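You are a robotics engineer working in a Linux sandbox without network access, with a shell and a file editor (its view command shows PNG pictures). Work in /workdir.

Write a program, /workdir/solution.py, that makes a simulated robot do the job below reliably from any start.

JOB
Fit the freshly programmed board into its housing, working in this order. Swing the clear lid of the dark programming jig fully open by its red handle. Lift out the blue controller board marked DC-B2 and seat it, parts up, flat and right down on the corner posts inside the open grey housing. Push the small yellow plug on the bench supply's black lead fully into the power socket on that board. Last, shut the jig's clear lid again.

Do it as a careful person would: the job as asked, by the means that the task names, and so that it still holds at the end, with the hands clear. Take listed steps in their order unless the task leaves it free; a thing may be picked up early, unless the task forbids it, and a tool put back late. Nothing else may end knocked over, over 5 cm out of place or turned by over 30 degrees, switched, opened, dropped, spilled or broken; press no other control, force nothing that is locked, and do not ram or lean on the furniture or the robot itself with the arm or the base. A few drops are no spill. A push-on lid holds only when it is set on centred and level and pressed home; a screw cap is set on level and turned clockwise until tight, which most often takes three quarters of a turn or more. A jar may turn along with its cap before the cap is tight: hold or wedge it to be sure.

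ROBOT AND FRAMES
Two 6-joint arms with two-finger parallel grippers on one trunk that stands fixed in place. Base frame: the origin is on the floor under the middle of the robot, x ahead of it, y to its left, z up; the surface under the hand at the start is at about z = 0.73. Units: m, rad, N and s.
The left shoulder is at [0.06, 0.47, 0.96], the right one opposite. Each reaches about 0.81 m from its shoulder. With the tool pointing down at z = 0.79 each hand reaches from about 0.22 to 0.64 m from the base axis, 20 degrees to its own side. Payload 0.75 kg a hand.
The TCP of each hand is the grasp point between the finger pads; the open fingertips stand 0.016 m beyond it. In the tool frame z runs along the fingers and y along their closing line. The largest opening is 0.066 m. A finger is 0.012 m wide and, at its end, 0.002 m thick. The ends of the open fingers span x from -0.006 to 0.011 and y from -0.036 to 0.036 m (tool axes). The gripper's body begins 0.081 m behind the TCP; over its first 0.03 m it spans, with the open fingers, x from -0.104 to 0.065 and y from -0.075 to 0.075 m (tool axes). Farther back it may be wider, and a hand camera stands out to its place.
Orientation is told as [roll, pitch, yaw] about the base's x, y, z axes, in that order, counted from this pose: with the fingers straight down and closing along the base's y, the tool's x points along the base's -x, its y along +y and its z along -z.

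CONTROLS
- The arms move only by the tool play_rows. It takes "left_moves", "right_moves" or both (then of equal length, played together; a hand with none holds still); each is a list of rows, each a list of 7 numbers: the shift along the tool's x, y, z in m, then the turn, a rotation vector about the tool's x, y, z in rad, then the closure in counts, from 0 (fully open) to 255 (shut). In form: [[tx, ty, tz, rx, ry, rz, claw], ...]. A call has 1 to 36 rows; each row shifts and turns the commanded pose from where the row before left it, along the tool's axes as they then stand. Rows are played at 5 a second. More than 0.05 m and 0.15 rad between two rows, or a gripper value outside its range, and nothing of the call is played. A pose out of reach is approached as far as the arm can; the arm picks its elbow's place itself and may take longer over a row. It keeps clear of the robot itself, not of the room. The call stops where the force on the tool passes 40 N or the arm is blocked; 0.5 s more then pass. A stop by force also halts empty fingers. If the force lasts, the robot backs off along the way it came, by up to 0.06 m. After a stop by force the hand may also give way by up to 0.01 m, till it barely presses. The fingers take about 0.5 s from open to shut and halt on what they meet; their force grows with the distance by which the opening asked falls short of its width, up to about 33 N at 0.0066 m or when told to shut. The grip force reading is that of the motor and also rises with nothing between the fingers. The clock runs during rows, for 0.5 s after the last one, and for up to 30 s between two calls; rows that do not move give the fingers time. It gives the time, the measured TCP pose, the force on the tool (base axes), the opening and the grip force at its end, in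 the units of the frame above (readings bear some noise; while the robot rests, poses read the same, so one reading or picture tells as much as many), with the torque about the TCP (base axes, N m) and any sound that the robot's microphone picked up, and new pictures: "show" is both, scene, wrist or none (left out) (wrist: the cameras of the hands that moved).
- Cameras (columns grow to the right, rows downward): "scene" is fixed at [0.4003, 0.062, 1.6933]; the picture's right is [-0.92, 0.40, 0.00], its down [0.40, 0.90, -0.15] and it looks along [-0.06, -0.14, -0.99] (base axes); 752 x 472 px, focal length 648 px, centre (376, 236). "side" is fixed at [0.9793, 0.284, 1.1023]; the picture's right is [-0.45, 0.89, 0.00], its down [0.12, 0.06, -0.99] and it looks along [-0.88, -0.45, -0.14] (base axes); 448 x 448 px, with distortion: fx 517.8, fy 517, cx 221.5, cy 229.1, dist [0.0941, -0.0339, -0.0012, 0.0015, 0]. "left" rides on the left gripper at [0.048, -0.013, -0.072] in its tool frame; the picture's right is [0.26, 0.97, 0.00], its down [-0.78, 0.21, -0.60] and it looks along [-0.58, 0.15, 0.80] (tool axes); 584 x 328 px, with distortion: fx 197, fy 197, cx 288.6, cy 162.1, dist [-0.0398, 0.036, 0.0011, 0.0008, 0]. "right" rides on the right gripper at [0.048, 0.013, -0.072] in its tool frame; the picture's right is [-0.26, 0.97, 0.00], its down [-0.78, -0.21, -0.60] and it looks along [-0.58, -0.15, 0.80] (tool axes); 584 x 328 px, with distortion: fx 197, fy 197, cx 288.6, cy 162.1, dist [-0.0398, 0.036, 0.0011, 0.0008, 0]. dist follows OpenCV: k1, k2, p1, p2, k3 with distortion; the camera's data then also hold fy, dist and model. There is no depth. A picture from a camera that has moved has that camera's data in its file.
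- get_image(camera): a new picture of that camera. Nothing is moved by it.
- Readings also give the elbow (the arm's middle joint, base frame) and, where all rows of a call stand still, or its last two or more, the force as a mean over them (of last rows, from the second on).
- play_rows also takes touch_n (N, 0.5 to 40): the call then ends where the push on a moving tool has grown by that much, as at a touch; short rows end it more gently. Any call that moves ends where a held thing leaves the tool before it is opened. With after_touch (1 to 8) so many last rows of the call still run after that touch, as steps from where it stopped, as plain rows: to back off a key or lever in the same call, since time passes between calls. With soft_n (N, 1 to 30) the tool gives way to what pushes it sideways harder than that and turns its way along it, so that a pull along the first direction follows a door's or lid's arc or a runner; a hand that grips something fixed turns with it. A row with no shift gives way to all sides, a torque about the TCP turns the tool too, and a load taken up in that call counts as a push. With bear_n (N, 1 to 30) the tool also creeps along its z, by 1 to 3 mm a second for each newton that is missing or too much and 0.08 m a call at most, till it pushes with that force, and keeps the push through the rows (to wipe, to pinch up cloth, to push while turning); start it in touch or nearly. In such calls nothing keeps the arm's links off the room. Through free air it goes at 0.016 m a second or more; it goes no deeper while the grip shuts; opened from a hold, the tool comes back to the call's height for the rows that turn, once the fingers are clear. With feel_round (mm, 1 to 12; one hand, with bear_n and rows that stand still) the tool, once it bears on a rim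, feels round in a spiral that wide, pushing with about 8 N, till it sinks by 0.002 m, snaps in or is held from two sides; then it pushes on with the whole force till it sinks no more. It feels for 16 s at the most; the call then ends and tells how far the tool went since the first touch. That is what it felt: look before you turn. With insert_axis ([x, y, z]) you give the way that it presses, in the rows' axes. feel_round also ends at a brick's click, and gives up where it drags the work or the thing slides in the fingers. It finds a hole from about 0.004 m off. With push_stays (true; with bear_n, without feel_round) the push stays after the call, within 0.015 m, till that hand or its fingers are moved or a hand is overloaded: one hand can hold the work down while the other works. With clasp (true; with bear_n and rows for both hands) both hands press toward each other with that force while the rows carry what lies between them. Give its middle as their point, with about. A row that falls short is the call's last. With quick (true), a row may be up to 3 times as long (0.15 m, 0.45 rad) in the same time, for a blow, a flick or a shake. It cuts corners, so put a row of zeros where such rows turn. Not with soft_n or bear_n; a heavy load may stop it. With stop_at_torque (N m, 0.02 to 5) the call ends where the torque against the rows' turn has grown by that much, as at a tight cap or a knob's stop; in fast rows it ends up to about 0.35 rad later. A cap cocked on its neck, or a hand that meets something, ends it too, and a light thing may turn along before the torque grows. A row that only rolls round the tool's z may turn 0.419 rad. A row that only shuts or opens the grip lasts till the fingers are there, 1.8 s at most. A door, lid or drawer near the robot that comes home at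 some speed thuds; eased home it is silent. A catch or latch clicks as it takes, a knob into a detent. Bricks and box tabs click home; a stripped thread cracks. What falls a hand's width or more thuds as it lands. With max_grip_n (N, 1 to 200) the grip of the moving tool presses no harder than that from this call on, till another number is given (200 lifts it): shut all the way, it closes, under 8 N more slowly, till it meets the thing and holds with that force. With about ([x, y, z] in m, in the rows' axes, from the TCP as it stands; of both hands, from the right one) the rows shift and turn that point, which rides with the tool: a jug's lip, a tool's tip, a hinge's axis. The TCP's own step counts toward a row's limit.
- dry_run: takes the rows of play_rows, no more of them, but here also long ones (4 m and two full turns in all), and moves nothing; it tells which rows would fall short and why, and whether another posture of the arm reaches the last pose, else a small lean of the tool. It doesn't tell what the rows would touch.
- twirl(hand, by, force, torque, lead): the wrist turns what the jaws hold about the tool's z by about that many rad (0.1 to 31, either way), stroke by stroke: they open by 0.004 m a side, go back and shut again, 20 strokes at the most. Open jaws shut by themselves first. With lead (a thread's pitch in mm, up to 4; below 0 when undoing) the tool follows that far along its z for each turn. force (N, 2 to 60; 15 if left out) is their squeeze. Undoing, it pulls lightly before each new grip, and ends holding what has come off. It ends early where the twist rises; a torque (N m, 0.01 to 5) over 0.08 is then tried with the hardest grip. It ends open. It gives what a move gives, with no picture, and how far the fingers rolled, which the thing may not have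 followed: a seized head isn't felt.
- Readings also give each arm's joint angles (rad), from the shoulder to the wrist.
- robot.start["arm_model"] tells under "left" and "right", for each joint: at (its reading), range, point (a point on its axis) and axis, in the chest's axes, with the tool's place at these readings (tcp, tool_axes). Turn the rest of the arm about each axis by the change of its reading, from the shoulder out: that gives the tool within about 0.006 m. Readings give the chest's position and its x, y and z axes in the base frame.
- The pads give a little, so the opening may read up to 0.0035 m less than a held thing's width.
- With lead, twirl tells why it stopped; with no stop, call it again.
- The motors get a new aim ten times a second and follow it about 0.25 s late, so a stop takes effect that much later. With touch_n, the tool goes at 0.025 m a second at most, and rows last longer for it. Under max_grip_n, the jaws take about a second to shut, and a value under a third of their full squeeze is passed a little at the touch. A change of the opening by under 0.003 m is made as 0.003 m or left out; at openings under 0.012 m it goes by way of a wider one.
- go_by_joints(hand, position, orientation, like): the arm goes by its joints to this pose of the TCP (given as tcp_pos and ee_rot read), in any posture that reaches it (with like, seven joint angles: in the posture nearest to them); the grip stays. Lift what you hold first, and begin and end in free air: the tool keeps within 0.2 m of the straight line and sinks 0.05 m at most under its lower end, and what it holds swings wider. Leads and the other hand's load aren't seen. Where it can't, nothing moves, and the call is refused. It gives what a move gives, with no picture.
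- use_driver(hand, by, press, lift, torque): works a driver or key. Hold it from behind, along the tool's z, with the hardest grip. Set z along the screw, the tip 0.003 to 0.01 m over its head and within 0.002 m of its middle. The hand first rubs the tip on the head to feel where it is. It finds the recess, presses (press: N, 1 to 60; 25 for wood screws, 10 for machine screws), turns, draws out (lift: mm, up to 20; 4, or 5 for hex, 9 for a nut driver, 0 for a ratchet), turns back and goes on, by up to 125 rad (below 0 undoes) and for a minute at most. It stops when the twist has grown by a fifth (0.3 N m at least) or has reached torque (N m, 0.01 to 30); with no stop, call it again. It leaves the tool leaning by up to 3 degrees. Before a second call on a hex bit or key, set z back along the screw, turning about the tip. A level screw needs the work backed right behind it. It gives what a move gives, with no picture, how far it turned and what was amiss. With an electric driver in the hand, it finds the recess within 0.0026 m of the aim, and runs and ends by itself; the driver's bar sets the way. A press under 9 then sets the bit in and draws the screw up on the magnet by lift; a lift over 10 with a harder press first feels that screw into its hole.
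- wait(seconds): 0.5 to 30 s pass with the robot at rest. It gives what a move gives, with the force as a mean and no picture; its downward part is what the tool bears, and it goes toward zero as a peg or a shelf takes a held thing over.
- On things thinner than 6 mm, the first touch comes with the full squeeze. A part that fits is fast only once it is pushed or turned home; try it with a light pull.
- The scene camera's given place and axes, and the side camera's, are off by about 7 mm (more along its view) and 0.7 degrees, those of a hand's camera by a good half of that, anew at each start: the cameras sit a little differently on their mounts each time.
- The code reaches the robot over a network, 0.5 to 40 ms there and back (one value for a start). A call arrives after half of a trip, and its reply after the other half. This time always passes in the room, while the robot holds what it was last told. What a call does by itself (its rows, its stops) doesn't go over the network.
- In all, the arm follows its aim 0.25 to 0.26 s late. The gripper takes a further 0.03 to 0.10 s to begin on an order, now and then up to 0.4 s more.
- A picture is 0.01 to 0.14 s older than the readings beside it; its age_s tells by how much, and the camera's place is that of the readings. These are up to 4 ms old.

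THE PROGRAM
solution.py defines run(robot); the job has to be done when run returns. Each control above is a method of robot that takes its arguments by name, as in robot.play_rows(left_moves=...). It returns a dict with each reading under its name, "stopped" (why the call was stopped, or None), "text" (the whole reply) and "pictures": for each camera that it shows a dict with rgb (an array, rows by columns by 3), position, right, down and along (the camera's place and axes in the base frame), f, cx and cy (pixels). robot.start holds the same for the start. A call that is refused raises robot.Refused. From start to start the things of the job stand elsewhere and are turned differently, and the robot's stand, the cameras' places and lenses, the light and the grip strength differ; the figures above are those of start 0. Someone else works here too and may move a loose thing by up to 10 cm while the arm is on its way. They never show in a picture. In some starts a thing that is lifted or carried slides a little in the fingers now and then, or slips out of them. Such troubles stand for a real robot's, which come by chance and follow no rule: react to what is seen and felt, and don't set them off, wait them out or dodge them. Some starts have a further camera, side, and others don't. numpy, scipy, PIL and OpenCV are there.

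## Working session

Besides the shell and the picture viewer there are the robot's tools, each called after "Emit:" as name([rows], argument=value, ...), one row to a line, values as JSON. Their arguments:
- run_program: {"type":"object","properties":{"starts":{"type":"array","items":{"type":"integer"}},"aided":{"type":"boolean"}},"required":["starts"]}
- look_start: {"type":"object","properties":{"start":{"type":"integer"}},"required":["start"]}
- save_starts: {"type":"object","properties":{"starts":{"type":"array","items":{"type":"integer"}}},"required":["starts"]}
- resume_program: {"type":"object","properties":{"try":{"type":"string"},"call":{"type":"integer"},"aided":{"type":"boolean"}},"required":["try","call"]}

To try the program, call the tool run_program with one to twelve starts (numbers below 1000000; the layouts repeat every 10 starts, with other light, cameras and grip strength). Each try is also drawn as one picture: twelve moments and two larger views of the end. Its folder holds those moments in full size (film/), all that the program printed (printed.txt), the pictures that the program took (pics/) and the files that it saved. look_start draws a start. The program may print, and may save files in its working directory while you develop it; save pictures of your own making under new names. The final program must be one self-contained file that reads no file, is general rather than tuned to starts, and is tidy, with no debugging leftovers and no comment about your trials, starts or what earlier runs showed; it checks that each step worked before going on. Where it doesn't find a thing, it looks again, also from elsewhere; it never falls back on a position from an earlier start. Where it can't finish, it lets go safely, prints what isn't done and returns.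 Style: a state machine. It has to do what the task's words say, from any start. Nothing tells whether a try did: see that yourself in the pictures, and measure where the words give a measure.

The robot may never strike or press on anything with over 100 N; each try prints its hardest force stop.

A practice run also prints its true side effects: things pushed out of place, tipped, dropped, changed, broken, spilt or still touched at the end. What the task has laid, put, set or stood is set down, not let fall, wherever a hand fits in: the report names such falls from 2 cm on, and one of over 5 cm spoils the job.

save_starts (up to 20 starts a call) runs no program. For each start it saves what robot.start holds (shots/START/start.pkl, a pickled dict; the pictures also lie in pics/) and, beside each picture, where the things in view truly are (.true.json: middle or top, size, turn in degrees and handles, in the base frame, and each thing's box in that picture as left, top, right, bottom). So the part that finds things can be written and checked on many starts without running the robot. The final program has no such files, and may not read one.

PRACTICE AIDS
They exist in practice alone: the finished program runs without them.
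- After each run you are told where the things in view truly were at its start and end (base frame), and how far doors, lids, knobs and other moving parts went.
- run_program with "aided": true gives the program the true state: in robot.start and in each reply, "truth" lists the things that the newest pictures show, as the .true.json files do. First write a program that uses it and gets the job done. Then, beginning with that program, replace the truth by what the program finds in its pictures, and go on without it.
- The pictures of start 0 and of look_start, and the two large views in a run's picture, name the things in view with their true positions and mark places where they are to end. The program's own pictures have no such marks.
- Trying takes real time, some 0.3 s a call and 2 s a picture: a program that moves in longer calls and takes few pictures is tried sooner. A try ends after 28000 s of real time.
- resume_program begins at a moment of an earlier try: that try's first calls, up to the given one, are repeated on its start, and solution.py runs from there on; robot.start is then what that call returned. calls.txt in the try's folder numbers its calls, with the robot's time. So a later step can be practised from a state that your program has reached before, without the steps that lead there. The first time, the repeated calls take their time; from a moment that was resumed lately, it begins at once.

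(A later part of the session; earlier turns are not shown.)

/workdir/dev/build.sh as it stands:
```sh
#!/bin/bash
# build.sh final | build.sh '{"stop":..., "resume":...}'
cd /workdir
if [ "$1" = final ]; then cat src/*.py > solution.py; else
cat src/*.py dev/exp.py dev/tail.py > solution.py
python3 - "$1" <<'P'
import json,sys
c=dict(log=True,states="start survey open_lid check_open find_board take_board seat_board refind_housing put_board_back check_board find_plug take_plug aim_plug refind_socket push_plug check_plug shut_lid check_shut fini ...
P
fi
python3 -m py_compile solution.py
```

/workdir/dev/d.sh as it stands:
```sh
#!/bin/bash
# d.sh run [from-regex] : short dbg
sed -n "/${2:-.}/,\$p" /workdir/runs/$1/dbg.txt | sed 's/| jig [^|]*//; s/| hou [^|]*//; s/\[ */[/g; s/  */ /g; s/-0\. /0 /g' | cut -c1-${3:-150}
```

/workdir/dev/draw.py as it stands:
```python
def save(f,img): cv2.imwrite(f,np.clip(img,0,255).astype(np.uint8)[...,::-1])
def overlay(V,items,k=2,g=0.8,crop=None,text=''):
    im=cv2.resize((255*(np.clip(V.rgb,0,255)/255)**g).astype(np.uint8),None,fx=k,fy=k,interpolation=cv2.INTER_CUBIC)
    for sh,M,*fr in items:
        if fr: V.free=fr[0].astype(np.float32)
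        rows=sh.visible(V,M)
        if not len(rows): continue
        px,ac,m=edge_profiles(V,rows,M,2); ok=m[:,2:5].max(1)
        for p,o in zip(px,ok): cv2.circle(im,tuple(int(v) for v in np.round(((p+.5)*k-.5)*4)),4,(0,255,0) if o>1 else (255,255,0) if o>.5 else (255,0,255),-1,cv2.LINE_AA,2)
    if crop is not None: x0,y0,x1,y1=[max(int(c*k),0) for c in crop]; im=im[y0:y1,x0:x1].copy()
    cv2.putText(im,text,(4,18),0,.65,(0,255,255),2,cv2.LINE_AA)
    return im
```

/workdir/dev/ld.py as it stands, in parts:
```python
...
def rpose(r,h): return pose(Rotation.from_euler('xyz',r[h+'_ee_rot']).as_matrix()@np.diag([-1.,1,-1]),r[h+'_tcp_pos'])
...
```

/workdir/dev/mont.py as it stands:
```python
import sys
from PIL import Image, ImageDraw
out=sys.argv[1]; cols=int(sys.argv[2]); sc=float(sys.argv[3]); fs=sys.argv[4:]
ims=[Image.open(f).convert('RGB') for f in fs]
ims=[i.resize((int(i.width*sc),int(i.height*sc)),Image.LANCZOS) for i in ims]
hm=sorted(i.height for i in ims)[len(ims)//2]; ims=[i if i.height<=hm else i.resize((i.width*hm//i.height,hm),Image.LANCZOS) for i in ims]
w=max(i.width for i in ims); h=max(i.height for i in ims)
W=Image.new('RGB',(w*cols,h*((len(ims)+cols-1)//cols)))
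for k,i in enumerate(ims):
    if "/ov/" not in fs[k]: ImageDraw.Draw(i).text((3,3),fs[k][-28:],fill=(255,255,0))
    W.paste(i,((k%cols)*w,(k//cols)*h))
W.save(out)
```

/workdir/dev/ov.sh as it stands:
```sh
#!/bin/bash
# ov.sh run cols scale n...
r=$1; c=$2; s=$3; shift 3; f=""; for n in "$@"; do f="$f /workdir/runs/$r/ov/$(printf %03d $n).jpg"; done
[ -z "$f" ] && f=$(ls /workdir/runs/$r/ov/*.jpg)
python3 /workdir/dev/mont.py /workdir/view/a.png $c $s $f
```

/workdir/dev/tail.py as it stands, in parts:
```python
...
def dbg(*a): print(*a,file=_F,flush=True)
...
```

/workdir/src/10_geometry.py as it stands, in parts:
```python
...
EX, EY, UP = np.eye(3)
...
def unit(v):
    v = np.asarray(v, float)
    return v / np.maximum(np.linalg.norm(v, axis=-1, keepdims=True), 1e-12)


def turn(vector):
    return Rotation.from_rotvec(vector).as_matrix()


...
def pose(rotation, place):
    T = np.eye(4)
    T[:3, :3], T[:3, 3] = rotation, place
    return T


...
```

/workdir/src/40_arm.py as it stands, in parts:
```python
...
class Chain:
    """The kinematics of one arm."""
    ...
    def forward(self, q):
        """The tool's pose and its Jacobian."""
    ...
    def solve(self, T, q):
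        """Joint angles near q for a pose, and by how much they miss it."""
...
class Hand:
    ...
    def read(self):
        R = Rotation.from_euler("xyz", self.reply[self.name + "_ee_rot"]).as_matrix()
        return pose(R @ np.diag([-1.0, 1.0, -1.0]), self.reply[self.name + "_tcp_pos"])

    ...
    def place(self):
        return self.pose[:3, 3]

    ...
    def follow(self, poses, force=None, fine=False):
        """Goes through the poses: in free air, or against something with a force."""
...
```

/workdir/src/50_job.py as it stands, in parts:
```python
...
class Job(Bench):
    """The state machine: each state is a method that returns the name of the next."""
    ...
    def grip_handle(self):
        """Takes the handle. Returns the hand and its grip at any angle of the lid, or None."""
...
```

```bash
cd /workdir; cat dev/ld.py | head -60; python3 - <<'P'
import pickle
L=pickle.load(open('runs/015_start0/log.pkl','rb'))
n,k,kw,r=L['log'][13]
print(n,k,{a:b for a,b in r.items() if a not in('pictures','truth')})
P
```

```text
import glob,pickle,json,sys
for _f in sorted(glob.glob('/workdir/src/*.py')): exec(compile(open(_f).read(),_f,'exec'))
np.set_printoptions(precision=4,suppress=True,linewidth=200)
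def rpose(r,h): return pose(Rotation.from_euler('xyz',r[h+'_ee_rot']).as_matrix()@np.diag([-1.,1,-1]),r[h+'_tcp_pos'])
def save(f,img): cv2.imwrite(f,np.clip(img,0,255).astype(np.uint8)[...,::-1])
def tile(I,cols):
    h=max(i.shape[0] for i in I); w=max(i.shape[1] for i in I); I=[np.pad(i,((0,h-i.shape[0]),(0,w-i.shape[1]),(0,0))) for i in I]
    while len(I)%cols: I.append(0*I[0])
    return np.vstack([np.hstack(I[i:i+cols]) for i in range(0,len(I),cols)])
exec(open('/workdir/dev/draw.py').read())
def rect(V,M,z,xs,ys,res,g=0.7,step=0.01):
    X,Y=np.meshgrid(np.arange(xs[0],xs[1],res),np.arange(ys[1],ys[0],-res))
    im=(255*(np.clip(sample(V.rgb,V.project(carry(M,np.stack([X,Y,0*X+z],-1)))),0,255)/255)**g).astype(np.uint8)
    for x in np.arange(-30,31)*step:
        for y in np.arange(-30,31)*step: cv2.drawMarker(im,(int(round((x-xs[0])/res)),int(round((ys[1]-y)/res))),(255,0,0) if abs(x*y)>1e-9 else (255,255,0),cv2.MARKER_CROSS,5)
    return im
def truth(s):
    T={}
    for f in glob.glob(f'/workdir/shots/{s}/pics/*.true.json'):
        for t in json.load(open(f))['things']:
            if 'centre' in t: T[t['name']]=t
    return T
def shot(s): return pickle.load(open(f'/workdir/shots/{s}/start.pkl','rb'))
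def wrist(r,h,C):
    V=View(r['pictures'][h]); V.pose=rpose(r,h)@C
    for hull in finger_hulls(r[h+'_width']): V.cover(carry(rpose(r,h),hull))
    return V
def calib(r,h):
    V=View(r['pictures'][h]); C=inverse(rpose(r,h))@V.pose; V.pose=np.eye(4)
    return inverse(track([V],finger_shape(r[h+'_width']),inverse(C),[.005]*3+[.004]*3,(20,14,10,6,4,3,2))[0])
def runlog(run):
    """call number -> last readings merged with that call's pictures"""
    d=pickle.load(open(f'/workdir/runs/{run}/log.pkl','rb')); last=d["start"]; out={0:last}
    for n,k,kw,r in d['log']:
        last=dict(last,**r); out[n]=last
    return out
def bundle(sh,views,fixed=lambda r:False,sig=3.0,reaches=(7,5,4,3,3),minn=8):
    R0=np.array(sh.rows); key=lambda r:(tuple(np.round(r[:3]-(r[:3]@r[3:6])*r[3:6],5)),tuple(np.round(r[3:15],2)))
    keys=list(dict.fromkeys(key(r) for r in R0)); g=np.array([keys.index(key(r)) for r in R0]); nE=len(keys)
    s=np.array([0.02 if fixed(R0[list(g).index(i)]) else sig for i in range(nE)]).repeat(3)
    X=np.zeros((nE,3)); Ms=[M for V,M in views]
    tagged=Shape(); tagged.boxes=sh.boxes; tagged.rows=np.c_[R0,g]
    for reach in reaches:
        A=[];b=[];W=[];G=[];Q=[]
        for vi,(V,_) in enumerate(views):
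            M=Ms[vi]; rows=tagged.visible(V,M).copy()
            if not len(rows): continue
            gi=rows[:,16].astype(int); rows[:,:3]+=X[gi]*1e-3
            px,ac,m=edge_profiles(V,rows,M,reach); mid=m[:,1:-1]; k=mid.argmax(1); n=np.arange(len(k))
            l,c,r=m[n,k],m[n,k+1],m[n,k+2]; f=k-reach+np.clip(.5*(r-l)/np.maximum(2*c-l-r,1e-6),-.5,.5)
            Jr=np.zeros((len(k),3*nE+6*len(views)))
            for j,e in enumerate(np.eye(3)): Jr[n,3*gi+j]=np.sum((V.project(carry(M,rows[:,:3]+1e-4*e))-px)*ac,1)*10
            for j,e in enumerate(1e-5*np.eye(6)): Jr[:,3*nE+6*vi+j]=np.sum((V.project(carry(M@pose(turn(e[3:]),e[:3]),rows[:,:3]))-px)*ac,1)*100
            A.append(Jr);b.append(f);W.append(np.clip(1.5*c-.5,0,1)*(c>=l)*(c>=r));G.append(gi);Q.append(c)
        A=np.vstack(A);b=np.concatenate(b);W=np.concatenate(W);G=np.concatenate(G);Q=np.concatenate(Q); w=W/(1+(b/reach*2)**2)
        P=np.r_[1/s**2,np.tile([1/20**2]*3+[1/50**2]*3,len(views))]*3; x0=np.r_[X.ravel(),np.zeros(6*len(views))]
        for _ in range(5):
            x=np.linalg.solve(A.T*w@A+np.diag(P),A.T@(w*b)-P*x0); e=b-A@x; w=W/(1+(e/(.25*reach))**2)**2
        X+=x[:3*nE].reshape(-1,3)
        for vi in range(len(views)): d=x[3*nE+6*vi:][:6]*1e-3; Ms[vi]=Ms[vi]@pose(turn(d[3:]),d[:3])
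14 play_rows {'stopped': None, 'text': "clock: 27.0\nleft_tcp_pos: [0.3081, 0.3623, 1.073]\nleft_ee_rot: [-0.014, -0.021, -0.429]\nleft_wrist_force: [4.6, -1.9, 0.9]\nleft_mean force: [4.92, -2.4, 0.55]\nleft_torque: [0.05, 0.0, 0.04]\nleft_width: 0.0659\nleft_grip_force: 0.0\nleft_joint angles: [0.4, -0.305, 0.0, 1.847, 0.014, 1.581, -0.03]\nleft_elbow: [0.029, 0.4831, 1.264]\nright_tcp_pos: [0.4309, 0.0648, 0.8754]\nright_ee_rot: [0.005, -0.726, 0.834]\nright_wrist_force: [15.3, 27.8, -11.4]\nright_mean force: [14.21, 28.1, -10.7]\nright_torque: [-0.35, 0.11, -0.1]\nright_width: 0.0094\nright_grip_force: 32.7\nright_joint angles: [0.995, 0.73, 0.0, 1.25, -0.232, 0.454, 0.33]\nright_elbow: [0.193, -0.265, 1.1441]\nright joints allow a turn about the tool's z of: [2.618, -3.316]\nchest position: [-0.0, 0.0002, 0.9599]\nchest axes: [[1.0, 0.0, -0.0002], [0.0, 1.0, -0.0002], [0.0002, 0.0002, 1.0]]", 'clock': 27.0, 'left_tcp_pos': [0.3081, 0.3623, 1.073], 'left_ee_rot': [-0.014, -0.021, -0.429], 'left_wrist_force': [4.6, -1.9, 0.9], 'left_mean force': [4.92, -2.4, 0.55], 'left_torque': [0.05, 0.0, 0.04], 'left_width': 0.0659, 'left_grip_force': 0.0, 'left_joint angles': [0.4, -0.305, 0.0, 1.847, 0.014, 1.581, -0.03], 'left_elbow': [0.029, 0.4831, 1.264], 'right_tcp_pos': [0.4309, 0.0648, 0.8754], 'right_ee_rot': [0.005, -0.726, 0.834], 'right_wrist_force': [15.3, 27.8, -11.4], 'right_mean force': [14.21, 28.1, -10.7], 'right_torque': [-0.35, 0.11, -0.1], 'right_width': 0.0094, 'right_grip_force': 32.7, 'right_joint angles': [0.995, 0.73, 0.0, 1.25, -0.232, 0.454, 0.33], 'right_elbow': [0.193, -0.265, 1.1441], "right joints allow a turn about the tool's z of": [2.618, -3.316], 'chest position': [-0.0, 0.0002, 0.9599], 'chest axes': [[1.0, 0.0, -0.0002], [0.0, 1.0, -0.0002],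 [0.0002, 0.0002, 1.0]]}
```

```bash
cd /workdir; dev/ov.sh 015_start0 2 0.667 7 9 11 188
```

```text
(no output)
```

View /workdir/view/a.png

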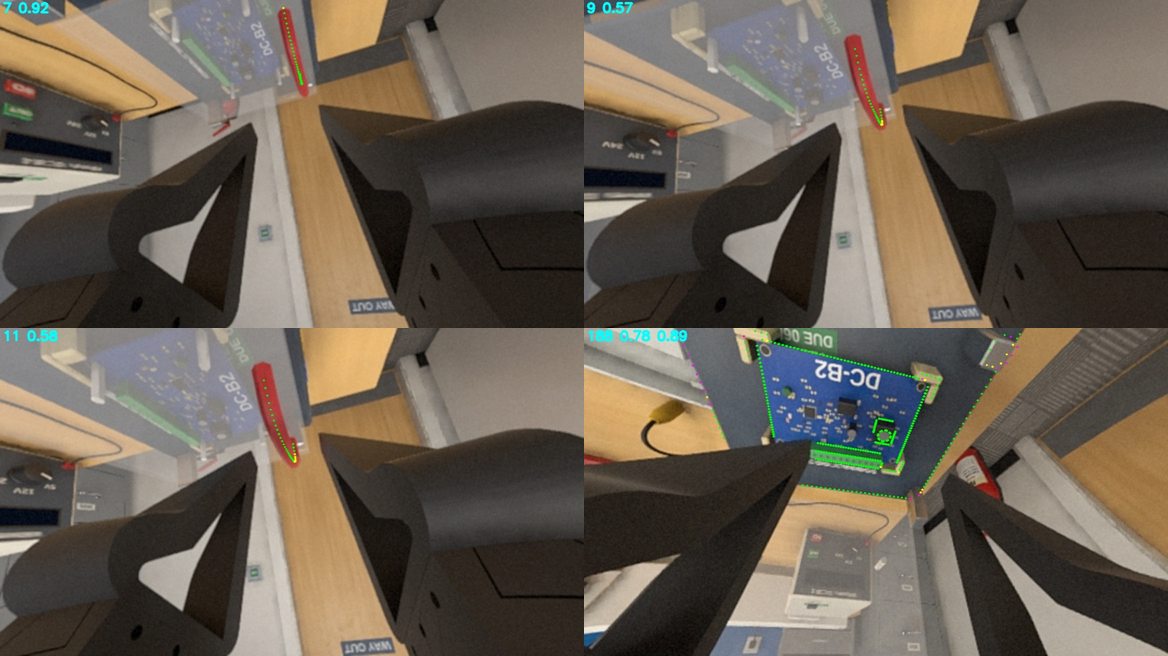

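```bash
cd /workdir; cat > dev/fitk.py <<'P'
exec(open('/workdir/dev/ld.py').read())
def series(run):
    L=pickle.load(open(f'/workdir/runs/{run}/log.pkl','rb')); st=L['start']
    out=[]
    for h in('left','right'):
        C=Chain(st,h); cmd=rpose(st,h)
        for n,k,kw,r in L['log']:
            if k!='play_rows' or h+'_moves' not in kw: continue
            for row in kw[h+'_moves']: cmd=cmd@pose(turn(row[3:6]),row[:3])
            T=rpose(r,h)
            if r['stopped']: cmd=T; continue
            q=C.solve(T,np.array(r[h+'_joint angles'])[C.used])[0]; qc=C.solve(cmd,q)[0]
            W=np.r_[r.get(h+'_mean force',r[h+'_wrist_force']),r[h+'_torque']]; J=C.forward(q)[1]
            out.append((n,h,q,qc-q,-J.T@W,W))
    return out
if __name__=='__main__':
  for run in sys.argv[1:]:
    S=series(run)
    for h in('left','right'):
        D=np.array([s[3] for s in S if s[1]==h]); Tq=np.array([s[4] for s in S if s[1]==h])
        if len(D)<10: continue
        print(run,h,len(D))
        for j in range(6):
            A=np.c_[D[:,j],np.ones(len(D))]; w=np.ones(len(D))
            for _ in range(10):
                x=np.linalg.lstsq(A*w[:,None],Tq[:,j]*w,rcond=None)[0]; e=Tq[:,j]-A@x; w=1/np.sqrt(1+(e/(1.5*np.median(abs(e))))**2)
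            print('  ',j,'K %.0f off %.2f resid %.2f  lag pct(mrad)'%(x[0],x[1],np.median(abs(e))),np.percentile(D[:,j]*1e3,[5,25,75,95]).round(1),'tau pct',np.percentile(Tq[:,j],[5,25,75,95]).round(2))
P
python3 dev/fitk.py 015_start0; python3 - <<'P'
import sys; sys.argv=['x']
exec(open('/workdir/dev/fitk.py').read())
np.set_printoptions(precision=1)
for n,h,q,d,t,W in series('015_start0'):
    if h=='right' and 8<=n<=30: print(n,(q*1e3).round(0),d*1e3,t,W[:3])
P
```

```text
015_start0 left 33
   0 K 50 off -0.25 resid 0.29  lag pct(mrad) [ 1.5  2.4  6.5 12.1] tau pct [-0.45 -0.22  0.43  0.94]
   1 K 33 off -0.90 resid 1.58  lag pct(mrad) [-48.5 -32.8  -5.5   1.3] tau pct [-5.01 -2.67 -0.01  2.17]
   2 K 5 off -2.87 resid 3.28  lag pct(mrad) [-12.4   1.8  15.1  19.7] tau pct [-6.66 -5.25  1.76  4.08]
   3 K 6 off 0.03 resid 0.07  lag pct(mrad) [-14.1 -12.5  -6.1  -3.4] tau pct [-0.2  -0.1   0.05  0.12]
   4 K 115 off -1.01 resid 2.37  lag pct(mrad) [-15.  -12.4   1.2  11.6] tau pct [-4.93 -3.75  1.18  2.84]
   5 K 3 off -0.00 resid 0.04  lag pct(mrad) [-5.5 -1.8  5.3  6.8] tau pct [-0.11 -0.05  0.04  0.07]
015_start0 right 276
   0 K 4 off -0.73 resid 1.43  lag pct(mrad) [-236.   -22.6    1.   207.9] tau pct [-5.11 -3.06  0.37  5.33]
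   1 K 87 off -2.09 resid 2.68  lag pct(mrad) [-163.3  -74.8   17.8  109.4] tau pct [-13.93  -9.4    1.29   7.64]
   2 K -0 off -1.39 resid 2.87  lag pct(mrad) [-182.   -16.    -1.6   89.1] tau pct [-5.87 -4.36  1.34  4.45]
   3 K -0 off -0.01 resid 0.24  lag pct(mrad) [-1008.3   -18.4    16.    249.6] tau pct [-0.83 -0.23  0.23  0.7 ]
   4 K -1 off -0.53 resid 0.99  lag pct(mrad) [-499.2   -5.9    5.2   24.5] tau pct [-2.81 -1.41  0.74  2.61]
   5 K 0 off 0.01 resid 0.08  lag pct(mrad) [-93.  -19.4  12.8 547.6] tau pct [-0.17 -0.05  0.11  0.33]
8 [1024.  600. 1372. -346.  474.  476.] [ 0.9  7.7 -5.6 -2.  -3.3  1.6] [ 0.1 -0.1 -3.7 -0.2 -2.1  0. ] [ -8.7 -13.2   0.9]
10 [1013.  654. 1311. -288.  472.  403.] [-1.7  7.3 -3.9  1.  -5.5 -8.2] [ 1.3 -0.5 -4.  -0.1 -2.3 -0. ] [ -7.7 -15.2   0.5]
12 [ 999.  730. 1253. -266.  451.  364.] [ -2.    5.2  -1.8   5.9  -5.4 -10.7] [ 0.7 -0.3 -4.1 -0.2 -2.4 -0. ] [ -9.7 -16.    1.8]
13 [ 999.  730. 1251. -257.  453.  356.] [-1.2  4.8 -0.  -3.2 -7.4 -3.3] [ 0.3 -0.5 -4.5 -0.1 -2.5  0.1] [-10.7 -16.6   1.2]
14 [ 995.  729. 1251. -235.  453.  332.] [-12.1 -52.2   7.4  13.  -10.5 -15.2] [-2.7 -4.7  3.7 -0.2  3.1  0. ] [ 14.2  28.1 -10.7]
15 [ 994.  728. 1252. -223.  452.  320.] [-14.9 -58.2  -2.3   0.6 -12.2  -6.1] [-2.7 -7.8 -1.9 -0.4  0.7  0.1] [  4.5  13.1 -14.2]
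16 [ 992.  727. 1253. -219.  449.  319.] [-17.9 -63.6  -6.6  -7.4 -12.4  -4. ] [-3.6 -8.2 -1.7 -0.7  0.5 -0.1] [  5.   16.8 -14.1]
17 [ 991.  726. 1253. -217.  448.  312.] [-22.3 -68.9  -8.9  -9.  -14.4  -2.8] [ -4.  -10.1  -4.4  -0.8  -0.4  -0. ] [ -0.3  10.2 -17.1]
18 [ 988.  726. 1252. -204.  444.  294.] [-25.1 -76.2  -9.9 -19.  -13.3   8.9] [ -4.4 -10.7  -4.7  -0.7  -0.4   0. ] [ -0.5  10.9 -18.1]
19 [ 987.  725. 1252. -208.  438.  300.] [-30.1 -82.3 -12.3 -11.6 -10.1  -0.3] [ -5.4 -11.5  -4.2  -0.8   0.1   0.1] [  1.1  15.5 -19.8]
20 [ 984.  724. 1251. -206.  430.  289.] [-34.9 -89.8 -12.9  -4.8  -5.   -2.1] [ -6.3 -11.3  -1.9  -0.8   1.5   0.1] [  5.8  24.5 -20.6]
21 [ 980.  723. 1245. -192.  435.  276.] [-40.7 -98.2  -8.9  -1.9 -11.4  -3.7] [ -6.4 -13.7  -4.6  -0.9   0.2   0.1] [  2.8  20.2 -23.6]
25 [ 998.  730. 1251. -220.  440.  317.] [-23.2 -65.9  -5.1 -14.9  -2.2   3.9] [-3.8 -9.5 -1.1 -0.8  1.5 -0.2] [  7.7  21.2 -17.9]
26 [ 998.  729. 1251. -220.  441.  315.] [-27.4 -71.   -7.5 -15.6  -8.4   3.1] [-5.2 -9.4  0.3 -0.8  2.  -0.1] [  9.6  28.3 -17.6]
27 [ 996.  728. 1251. -213.  436.  302.] [-30.9 -77.3  -9.4 -20.6  -7.1  11.1] [ -6.1 -10.8  -1.3  -0.8   1.6   0. ] [  6.5  25.6 -19.8]
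28 [ 993.  727. 1252. -204.  431.  290.] [-34.3 -83.3 -12.5 -26.1  -4.9  16.9] [ -6.2 -11.9  -3.   -0.9   0.9   0.1] [  3.6  21.3 -21.3]
29 [ 990.  726. 1250. -200.  429.  286.] [-38.4 -90.4 -11.8 -24.4  -5.2  13.5] [ -6.8 -13.6  -4.7  -1.    0.2   0.1] [  1.3  19.7 -23.4]
```

```bash
cd /workdir; dev/d.sh 015_start0 '== open_lid 164' 140 | head -26
```

```text
== open_lid 164 lid 39
 choice ['right', 1, 47] 1.54 0.8s
164 l grip (0.066,) w65.9 0.0
165 r at [472.3 -61.8 1025.2] miss [4. -2.9 1.4] 1.2 w65.5
166 r grip (0.034,) w33.5 0.1
 T brd 487,25,824 y-125 t0 | lid 39.5 | plg 441,-170,748 y-67 t0
 agree r [487.4 17.7 951.7] y54.0 t39.0 twist [0.2 0.3 -1.8] shift [4. 3.1 -10.9]
168 r at [474.3 -27.8 991.1] miss [1.7 -3.8 -1.9] 1.0 w33.5
169 r at [474.9 -32.2 987.2] miss [1.1 0.6 2. ] 0.5 w33.5
 T brd 487,25,824 y-125 t0 | lid 39.5 | plg 441,-170,748 y-67 t0
 agree r [487.4 17.7 951.7] y54.0 t39.0 twist [-0.2 0.5 -2.3] shift [5.6 4.7 -9. ]
171 r at [475.3 -14. 971. ] miss [0.5 -1. -0.5] 0.2 w33.5
 T brd 487,25,824 y-125 t0 | lid 39.5 | plg 441,-170,748 y-67 t0
 agree r [487.4 17.7 951.7] y54.0 t39.0 twist [-0.2 0.5 -2.1] shift [7.4 5.1 -8.5]
173 r at [475.4 1.8 951.7] miss [0.2 -0.3 -0.1] 0.2 w33.5
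174 r grip (0,) w10.6 32.6
175 r at [501.7 -16.5 971.9] miss [1.1 -1.7 -0.5] 1.9 F[0.8 -0.5 0.4] read [-17.2 -5. -1.3] w10.8
176 r at [532.4 -38.7 982.8] miss [0.7 -1.5 -1.8] 1.8 F[0.8 -0.6 0.1] read [-18.4 -4.6 -1.5] w11.1
177 r at [564.5 -61.7 983.1] miss [0.1 -1.4 -3.1] 1.4 F[0.8 -0.6 -0.2] read [-19.1 -0.6 1.2] w11.2
178 r at [583.7 -74.8 978.3] miss [0.2 -2.4 -4.5] 1.4 F[0.8 -0.6 -0.3] read [-23.9 -2. 3.6] w11.1
179 r at [583.8 -74.8 978.3] miss [0.7 -2.8 -4.7] 1.4 F[0.8 -0.6 -0.3] read [-22. -0.2 2.9] w10.9
181 r grip (0.034,) w33.7 0.1
182 r at [583.7 -131.1 1015.6] miss [-1.6 1.4 5.2] 0.4 w33.7
== check_open 182 lid 96
182 l grip (0.066,) w65.9 0.0
183 r at [310.1 -362.6 1075.4] miss [-0.1 2.6 -5.4] 1.6 w33.7
```

```bash
cd /workdir
cat > dev/exp.py <<'P'

def _exp(self):
    hand, grip = self.grip_handle()
    T0 = hand.pose
    out = unit((hand.place - hand.chain.shoulder) * [1, 1, 0])
    for force in range(2, 22, 2):
        ok = hand.follow([T0], force * (UP + 0.15 * out), fine=True)
        r = self.robot.get_image(camera="scene")
        dbg('     ', [(t['name'][-3:], t.get('tilt'), t.get('centre'), t.get('yaw'), t.get('now')) for t in r['truth'] if 'jig' in t['name']])
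        if not ok or hand.place[2] > T0[2, 3] + 0.025: break
Job.exp = _exp
P
dev/build.sh '{"resume":"/workdir/runs/015_start0/st_4_open_lid.pkl","state":"exp"}'
```

```text
(no output)
```

Emit:
resume_program(try="015_start0", call=4, aided=true)

```text
start 0: the program ran to its end; ended at 45 s after 23 calls; force stops 0; side effects: jig lid is still touched; jig lid does not stay where it was left; picture: runs/016_start0/film.png
truly, at the start (base frame, m): programming jig lid middle [0.487, 0.036, 0.843], turned to -0.0 degrees (shut 0.0, open 95.0); controller board middle [0.484, 0.039, 0.823], turned -135.0 degrees; controller housing top [0.375, -0.12, 0.741], turned -135.0 degrees; supply lead plug middle [0.441, -0.17, 0.748], turned -67.0 degrees; programming jig power button middle [0.367, 0.039, 0.758], slid to -0.0 (shut 0.0, open 0.002); firmware dial middle [0.395, 0.078, 0.76], turned to 0.0 degrees (shut 0.0, open 90.0); controller housing middle [0.375, -0.12, 0.746], turned -135.0 degrees; jig test key middle [0.45, 0.121, 0.75], slid to -0.0 (shut 0.0, open 0.002); programming jig middle [0.491, 0.032, 0.788], turned -135.0 degrees; jig program key middle [0.477, 0.148, 0.75], slid to -0.0 (shut 0.0, open 0.002); housing cover middle [0.12, -0.262, 0.734], turned -135.0 degrees; memory chip middle [0.365, -0.314, 0.734], turned -138.0 degrees; memory chip middle [0.333, -0.346, 0.734], turned -135.0 degrees; memory chip middle [0.301, -0.378, 0.734], turned -132.0 degrees; programming jig cord middle [0.537, -0.094, 0.746]; programming jig plug middle [0.558, -0.163, 0.751], turned -135.0 degrees
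truly, at the end (base frame, m): programming jig lid middle [0.489, 0.046, 0.859], turned to 12.1 degrees (shut 0.0, open 95.0); controller board middle [0.485, 0.05, 0.824], turned -140.0 degrees; controller housing top [0.375, -0.12, 0.741], turned -135.0 degrees; supply lead plug middle [0.441, -0.17, 0.748], turned -67.0 degrees; programming jig middle [0.491, 0.043, 0.788], turned -140.0 degrees; firmware dial middle [0.399, 0.097, 0.76], turned to 0.0 degrees (shut 0.0, open 90.0); programming jig power button middle [0.368, 0.059, 0.758], slid to -0.0 (shut 0.0, open 0.002); jig test key middle [0.457, 0.135, 0.75], slid to -0.0 (shut 0.0, open 0.002); jig program key middle [0.486, 0.16, 0.75], slid to -0.0 (shut 0.0, open 0.002); programming jig cord middle [0.529, -0.088, 0.745]; controller housing middle [0.375, -0.12, 0.746], turned -135.0 degrees; programming jig plug middle [0.554, -0.156, 0.751], turned -132.0 degrees; supply lead middle [0.623, -0.155, 0.739]; supply output button middle [0.724, -0.178, 0.792], slid to -0.0 (shut 0.0, open 0.002); supply voltage dial middle [0.769, -0.121, 0.776], turned to 0.0 degrees (shut 0.0, open 120.0); bench power supply power button middle [0.724, -0.178, 0.758], slid to -0.0 (shut 0.0, open 0.002)
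truly, parts that move: programming jig lid turns from 0 (shut) to 95 (open) degrees: -0 at the start, -0 to 12.1 on the way, 12.1 at the end; programming jig power button slides from 0 (shut) to 2 (open) mm: -0 at the start, -0 to -0 on the way, -0 at the end; firmware dial turns from 0 (shut) to 90 (open) degrees: 0 at the start, 0 to 0 on the way, 0 at the end; jig test key slides from 0 (shut) to 2 (open) mm: -0 at the start, -0 to -0 on the way, -0 at the end; jig program key slides from 0 (shut) to 2 (open) mm: -0 at the start, -0 to -0 on the way, -0 at the end; chip erase key slides from 0 (shut) to 2 (open) mm: -0 at the start, -0 to -0 on the way, -0 at the end; chip write key slides from 0 (shut) to 2 (open) mm: -0 at the start, -0 to -0 on the way, -0 at the end; chip socket lever turns from 0 (shut) to 85 (open) degrees: 85 at the start, 85 to 85 on the way, 85 at the end
```

```bash
cd /workdir; dev/d.sh 016_start0 'grip (0,)' 150 | grep -v ' T '
```

```text
13 r grip (0,) w9.4 32.9
14 r at [436.8 57. 873.4] miss [0.1 0. -0.5] 0.1 F[0.2 0.2 2. ] read [6.5 11.8 -8.3] w9.4
 [('lid', None, [0.487, 0.036, 0.844], None, 0.1), ('jig', 0, [0.491, 0.032, 0.788], -135.0, None), ('ton', None, [0.367, 0.039, 0.758], None, -0.0), 
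16 r at [437.3 57.2 873.5] miss [-0.4 -0.2 -0.6] 0.2 F[0.3 0.5 4. ] read [3.2 4.4 -13.2] w9.4
 [('lid', None, [0.487, 0.037, 0.844], None, 0.2), ('jig', 0, [0.491, 0.032, 0.788], -135.0, None), ('ton', None, [0.367, 0.039, 0.758], None, -0.0), 
18 r at [437.7 58.1 875.5] miss [-0.8 -1.1 -2.6] 0.7 F[0.5 0.7 6. ] read [-5. -8.7 -16.7] w9.5
 [('lid', None, [0.487, 0.037, 0.845], None, 0.9), ('jig', 0, [0.491, 0.033, 0.788], -135.0, None), ('ton', None, [0.367, 0.041, 0.758], None, -0.0), 
20 r at [440.4 59.8 885.7] miss [-3.5 -2.8 -12.8] 1.9 F[0.7 1. 8. ] read [3.5 4.6 -11.1] w9.5
 [('lid', None, [0.487, 0.039, 0.851], None, 5.4), ('jig', 0, [0.491, 0.035, 0.788], -137.0, None), ('ton', None, [0.367, 0.045, 0.758], None, -0.0), 
22 r at [441.9 61.8 890.4] miss [-5. -4.8 -17.5] 2.9 F[0.9 1.2 10. ] read [-0.3 -0.4 -15.2] w9.5
 [('lid', None, [0.487, 0.041, 0.853], None, 7.4), ('jig', 0, [0.491, 0.037, 0.788], -138.0, None), ('ton', None, [0.367, 0.05, 0.758], None, -0.0), (
24 r at [443.8 63.5 895.5] miss [-6.9 -6.5 -22.6] 3.7 F[1. 1.5 12. ] read [2.4 0. -18.4] w9.7
 [('lid', None, [0.487, 0.043, 0.856], None, 9.5), ('jig', 0, [0.491, 0.04, 0.788], -139.0, None), ('ton', None, [0.368, 0.054, 0.758], None, -0.0), (
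26 r at [446.6 65.8 901.2] miss [-9.7 -8.8 -28.3] 4.8 F[1.2 1.7 14. ] read [11.9 14.4 -16. ] w9.9
 [('lid', None, [0.489, 0.046, 0.859], None, 12.1), ('jig', 0, [0.491, 0.043, 0.788], -140.0, None), ('ton', None, [0.368, 0.059, 0.758], None, -0.0),
scores 7:0.92 9:0.59 11:0.59
```

View /workdir/runs/016_start0/film.png

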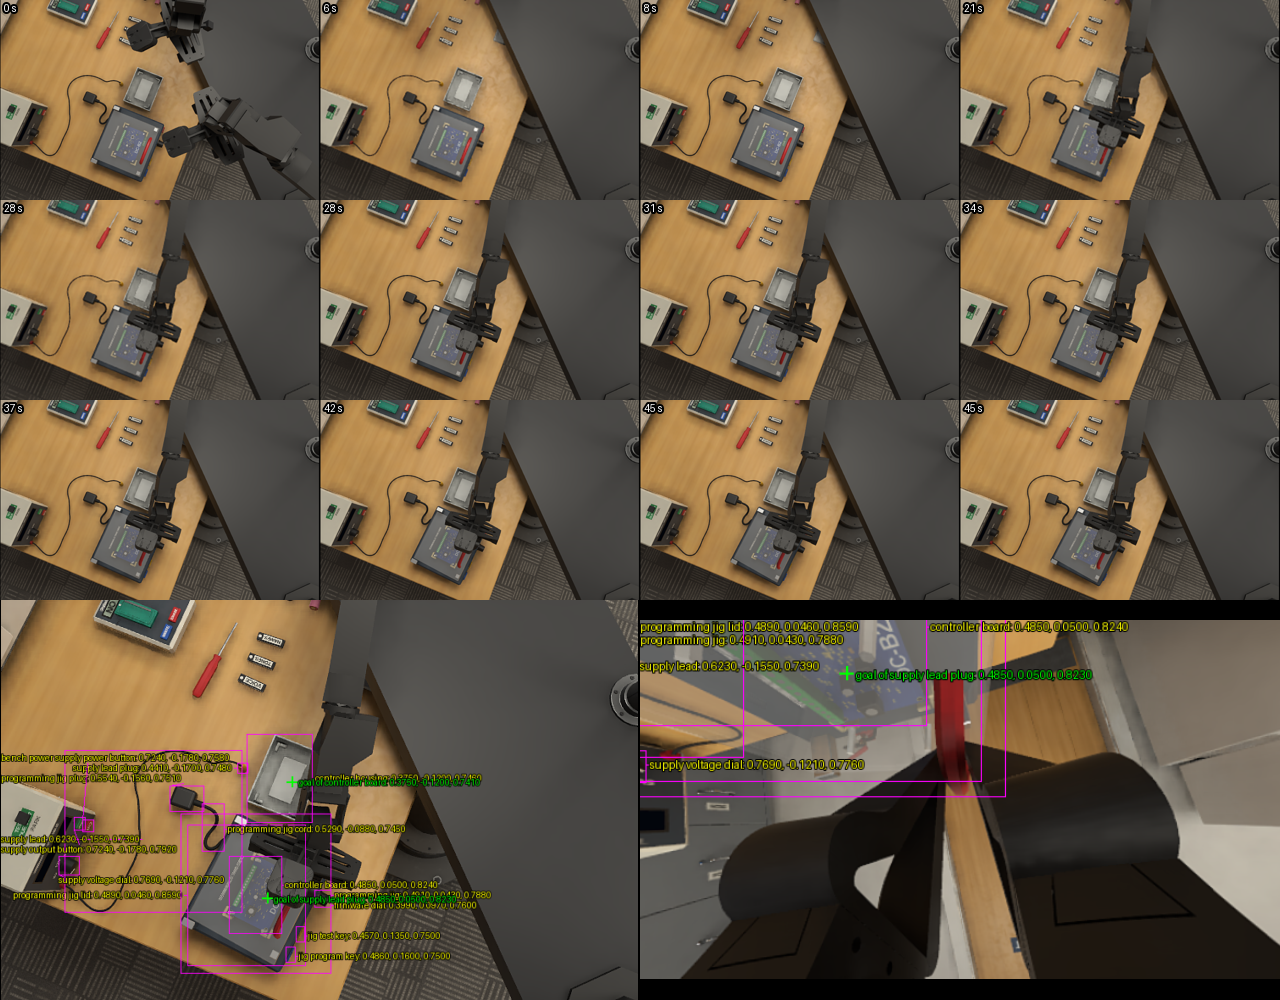

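```bash
cd /workdir; sed -n '/== find_plug/,/== aim_plug 296/p' runs/015_start0/dbg.txt | sed 's/| jig [^|]*//; s/| lid [^|]*//; s/\[ */[/g; s/  */ /g; s/-0\. /0 /g' | awk '/^ T /{if($0==p)next; p=$0} {print}' | cut -c1-140; grep scores runs/015_start0/dbg.txt | cut -c300-
```

```text
== find_plug 224 lid 94
225 l at [305.6 362.3 1068. ] miss [4.4 -2.3 2. ] 1.4 w65.9
225 l grip (0.066,) w65.9 0.1
225 r grip (0.066,) w65.8 0.1
 T brd 376,-121,747 y-135 t0 | plg 441,-170,748 y-67 t0
== take_plug 226 lid 94
226 l grip (0.066,) w65.9 0.1
227 r at [424.6 -185.2 852.8] miss [3.7 -0.6 2.3] 0.8 w65.8
 T brd 376,-121,747 y-135 t0 | hou 375,-120,746 y-135 t0 | plg 441,-170,748 y-67 t0
 choice [np.float64(107.64429330237834), 20] 0.00 0.0s
229 r grip (0.028,) w27.9 0.1
230 r at [453. -187.9 826.8] miss [1.5 -2.2 2.9] 0.3 w27.9
232 r at [454.4 -177.1 801.3] miss [0.5 -0.9 0.2] 0.2 w27.9
 T brd 376,-121,747 y-135 t0 | hou 375,-120,746 y-135 t0 | plg 440,-169,748 y-67 t5
234 r at [452.7 -168.4 779.7] miss [-1. -0.8 0.1] 0.3 w27.9
 T brd 376,-121,747 y-135 t0 | hou 375,-120,746 y-135 t0 | plg 439,-168,748 y-67 t9
236 r at [448. -162. 759.4] miss [-0.1 -0.7 -0.2] 0.2 w27.9
237 r grip (0,) w12.2 32.7
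238 r at [445.2 -163.5 811. ] miss [3. 1.5 3.3] 0.6 w12.2
== aim_plug 238 lid 94
 T brd 376,-121,747 y-135 t0 | hou 375,-120,746 y-135 t0 | plg 437,-170,800 y-72 t18
 choice [np.float64(16.42854226471779)] 0.00 0.0s
240 r at [403.7 -110.9 819. ] miss [-1.8 0.8 -2.2] 0.8 w12.0
 T brd 376,-121,747 y-135 t0 | hou 375,-120,746 y-135 t0 | plg 400,-116,809 y-164 t6
 agree r [379.8 -129.2 743. ] y44.2 t0.0 twist [1.6 -1.3 -0.8] shift [6.8 -10.1 -2.2]
242 r at [402.1 -110. 796.1] miss [-0.3 -0.2 -0.9] 0.3 w12.0
 T brd 376,-121,747 y-135 t0 | hou 375,-120,746 y-135 t0 | plg 399,-100,789 y-165 t6
 agree r [379.8 -129.2 743. ] y44.2 t0.0 twist [1.4 -1.2 -0.7] shift [5.9 -9.6 0.1]
244 r at [403.2 -108.4 788. ] miss [-1.4 -1.7 -1. ] 0.6 w12.0
245 r at [402.8 -110.1 787.7] miss [-1. 0 -0.7] 0.1 w12.0
 T brd 376,-121,747 y-135 t0 | hou 375,-120,746 y-135 t0 | plg 401,-100,778 y-165 t5
 agree r [379.8 -129.2 743. ] y44.2 t0.0 twist [1.8 -1.1 -0.3] shift [5.9 -9.4 0. ]
247 r at [402.5 -109.9 786.3] miss [-0.7 -0.3 -0.6] 0.1 w12.0
248 r at [401.9 -109.8 785.3] miss [-0.1 -0.4 0.4] 0.1 w12.0
249 r at [403.2 -109.6 781.8] miss [-1.4 -0.6 -5.1] 0.5 F[0 0 -1.] read [-2.9 -3.3 12.9] w12.0
 T brd 378,-120,747 y-135 t0 | hou 376,-120,746 y-135 t0 | plg 402,-99,773 y-166 t3
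 agree r [379.8 -129.2 743. ] y44.2 t0.0 twist [1.4 -1.1 -0.8] shift [5.2 -10. 0.4]
touch [1.9 0.1 0. ] [1.5 0.2 -1.2] 0.6743550401210363
251 r at [401.5 -110.9 784.7] miss [1. 0.7 2.5] 0.6 w12.0
252 r at [400.1 -110.6 787.1] miss [0.2 0.2 0.1] 0.3 w12.0
253 r at [400.6 -110.5 782.1] miss [-0.3 0.1 -3.9] 0.3 F[0 0 -1.] read [-1.9 -2.8 10.8] w12.0
 T brd 377,-120,747 y-134 t0 | hou 376,-120,746 y-135 t0 | plg 400,-99,773 y-165 t2
 agree r [379.8 -129.2 743. ] y44.2 t0.0 twist [0.8 -1.2 -2. ] shift [6.5 -9.2 0.6]
touch [1.9 0.2 0. ] [0.7 0.1 -0.6] 1.4499742506394173
255 r at [401.2 -110.3 784.9] miss [0.7 0.6 2.4] 0.3 w12.0
256 r at [399.3 -110.9 786.5] miss [0.3 0.3 0.7] 0.2 w12.0
257 r at [399.9 -110.8 787.5] miss [-0.3 0.2 -0.3] 0.2 w12.0
258 r at [400.4 -110.3 782. ] miss [-0.8 -0.3 -3.8] 0.6 F[0 0 -1.] read [-2.5 -4.9 10.7] w12.0
 T brd 376,-119,747 y-134 t0 | hou 376,-120,746 y-134 t0 | plg 399,-99,773 y-164 t0
 agree r [379.8 -129.2 743. ] y44.2 t0.0 twist [0.4 -1.2 -2.5] shift [7.2 -9.1 0.9]
touch [1.8 0. 0. ] [0.4 0.1 -0.3] 0.5515962079266596
260 r at [400.4 -110.8 785.5] miss [0.7 0.6 1.8] 0.4 w12.0
261 r at [399.5 -110.1 788. ] miss [-0.3 -0.4 -0.7] 0.1 w12.0
262 r at [399.3 -111. 787.1] miss [-0.1 0.5 0.2] 0.3 w12.0
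263 r at [399.7 -111.9 781.3] miss [-0.5 1.4 -3. ] 0.3 F[0 0 -1.] read [-5.4 -5.6 11.7] w12.0
 T brd 378,-119,747 y-134 t0 | hou 376,-120,746 y-134 t0 | plg 398,-101,772 y-164 t1
 agree r [379.8 -129.2 743. ] y44.2 t0.0 twist [0.5 -1.1 -2.8] shift [6. -9.9 0.9]
touch [-1.6 -2.2 0. ] [-1.1 -0.2 0.8] 0.4977109895374914
265 r at [397.6 -113.6 784.5] miss [0.9 0.9 1.8] 0.4 w12.0
266 r at [397. -113.6 805. ] miss [0.6 0. -0.5] 0.2 w12.0
== aim_plug 266 lid 94
 T brd 377,-119,747 y-134 t0 | hou 376,-120,746 y-134 t0 | plg 396,-102,795 y-164 t0
 choice [np.float64(76.42854226427107)] 0.00 0.0s
268 r at [401. -111.8 817.2] miss [1.3 -0.2 -0.3] 0.4 w12.0
 T brd 377,-119,747 y-134 t0 | hou 376,-120,746 y-134 t0 | plg 393,-99,805 y-102 t5
 agree r [379.8 -129.2 743. ] y44.2 t0.0 twist [0.8 1.5 -1.7] shift [1.1 -9.7 -1.2]
270 r at [403.9 -110.5 797.5] miss [-1.5 -1.5 -1.6] 0.6 w12.0
271 r at [401.5 -111.3 795.9] miss [0.9 -0.7 0. ] 0.4 w12.0
 T brd 377,-119,747 y-134 t0 | hou 376,-120,746 y-134 t0 | plg 398,-98,786 y-103 t4
 agree r [379.8 -129.2 743. ] y44.2 t0.0 twist [0.7 1.8 -1.2] shift [1.1 -8.8 -1.1]
273 r at [403.5 -112.4 787.5] miss [-1.1 0.4 0.1] 0.3 w12.0
 T brd 377,-119,747 y-134 t0 | hou 376,-120,746 y-134 t0 | plg 400,-99,778 y-104 t2
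 agree r [379.8 -129.2 743. ] y44.2 t0.0 twist [0.9 1.6 -1.5] shift [1.2 -8.3 -0.7]
275 r at [401.2 -112.1 785.8] miss [1.3 0.2 0.6] 0.4 w12.0
276 r at [402.5 -112.1 786.9] miss [0 0.2 -0.5] 0.2 w12.0
277 r at [403.1 -111.5 782.5] miss [-0.6 -0.4 -5.1] 0.5 F[0 0 -1.] read [-6. -7.4 13.2] w12.0
 T brd 377,-119,747 y-135 t0 | hou 376,-120,746 y-134 t0 | plg 400,-98,772 y-104 t2
 agree r [379.8 -129.2 743. ] y44.2 t0.0 twist [0.9 1.6 -1. ] shift [1.3 -7.2 -0.8]
touch [1.5 3.1 0. ] [0.4 1.1 -0.9] 0.9424555706660243
279 r at [403.8 -110.3 786. ] miss [-0.6 -0.1 1.4] 0.3 w12.0
280 r at [402.4 -113.2 786.6] miss [-0.5 0.2 0.9] 0.2 w12.0
281 r at [402. -111.8 787.5] miss [-0.1 -1.2 0 ] 0.4 w12.0
282 r at [401.2 -113.5 787.2] miss [0.7 0.5 0.3] 0.3 w12.0
283 r at [402.2 -112.9 787.6] miss [-0.3 -0.1 -0.1] 0.2 w12.0
284 r at [401.8 -112.3 781.6] miss [0.1 -0.7 -3.1] 0.4 F[0 0 -1.] read [-0.7 -1.7 9.4] w12.0
 T brd 378,-118,747 y-134 t0 | hou 377,-119,746 y-134 t0 | plg 398,-101,772 y-104 t3
 agree r [379.8 -129.2 743. ] y44.2 t0.0 twist [1.2 1.6 -1.5] shift [0.2 -9.2 -0.9]
touch [-1.5 -1.6 0. ] [-0.2 -0.4 0.3] 0.33645735130723736
286 r at [400.4 -114.7 785.4] miss [0.3 0.4 1.1] 0.3 w12.0
287 r at [401. -112.7 786.7] miss [1.1 0.1 -0.2] 0.2 w12.0
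288 r at [402.3 -113.2 786.4] miss [-0.2 0.6 0.1] 0.3 w12.0
289 r at [402.8 -112.2 782.4] miss [-0.7 -0.4 -4.9] 0.4 F[0 0 -1.] read [-4.1 -3.6 10. ] w12.0
 T brd 378,-119,747 y-135 t0 | hou 377,-119,746 y-134 t0 | plg 401,-99,773 y-104 t3
 agree r [379.8 -129.2 743. ] y44.2 t0.0 twist [1.2 1.7 -0.8] shift [0.8 -7.5 -1. ]
touch [1.5 2.3 0. ] [0.3 0.7 -0.6] 1.0191599191059335
291 r at [404.1 -111. 786.5] miss [-0.7 0.5 0.8] 0.2 w12.0
292 r at [402.3 -113.7 787. ] miss [-0.4 0.4 0.2] 0.2 w12.0
293 r at [402.7 -113.6 781.9] miss [-0.8 0.3 -3.7] 0.2 F[0 0 -1.] read [-5.7 -5.9 11. ] w12.0
 T brd 377,-122,747 y-134 t0 | hou 377,-121,746 y-135 t0 | plg 400,-101,773 y-104 t1
 agree r [379.8 -129.2 743. ] y44.2 t0.0 twist [1.5 1.8 -1.5] shift [1.3 -4.6 -0.8]
touch [1.3 2.4 0. ] [0.2 0.6 -0.4] 1.5819361275076822
295 r at [402.8 -111. 785.8] miss [0.4 0.3 1.3] 0.3 w12.0
296 r at [403. -111.5 805. ] miss [-0.2 0.5 0.8] 0.3 w12.0
== aim_plug 296 lid 94
0.87/0.86 209:0.91/0.83 211:0.84/0.79 214:0.82/0.77 222:0.88/0.90 224:0.83/0.90 228:0.81 231:0.88 233:0.92 235:0.89 239:0.89 241:0.97/0.90 243:0.88/0.90 246:0.85/0.87 250:0.87/0.85 254:0.87/0.83 259:0.82/0.81 264:0.84/0.82 267:0.95 269:0.97/0.87 272:0.92/0.86 274:0.91/0.83 278:0.88/0.86 285:0.82/0.85 290:0.86/0.86 294:0.90/0.86 297:0.95 299:0.93/0.89 301:0.96/0.87 303:0.93/0.85 308:0.86/0.82 315:0.84/0.79 330:0.25 335:0.55/0.89 340:0.91/0.82 345:0.89/0.77 353:0.56/0.39 360:0.00 362:0.00 369:0.22/0.05 372:0.22 374:0.36 376:0.36 378:0.26 380:0.34
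```

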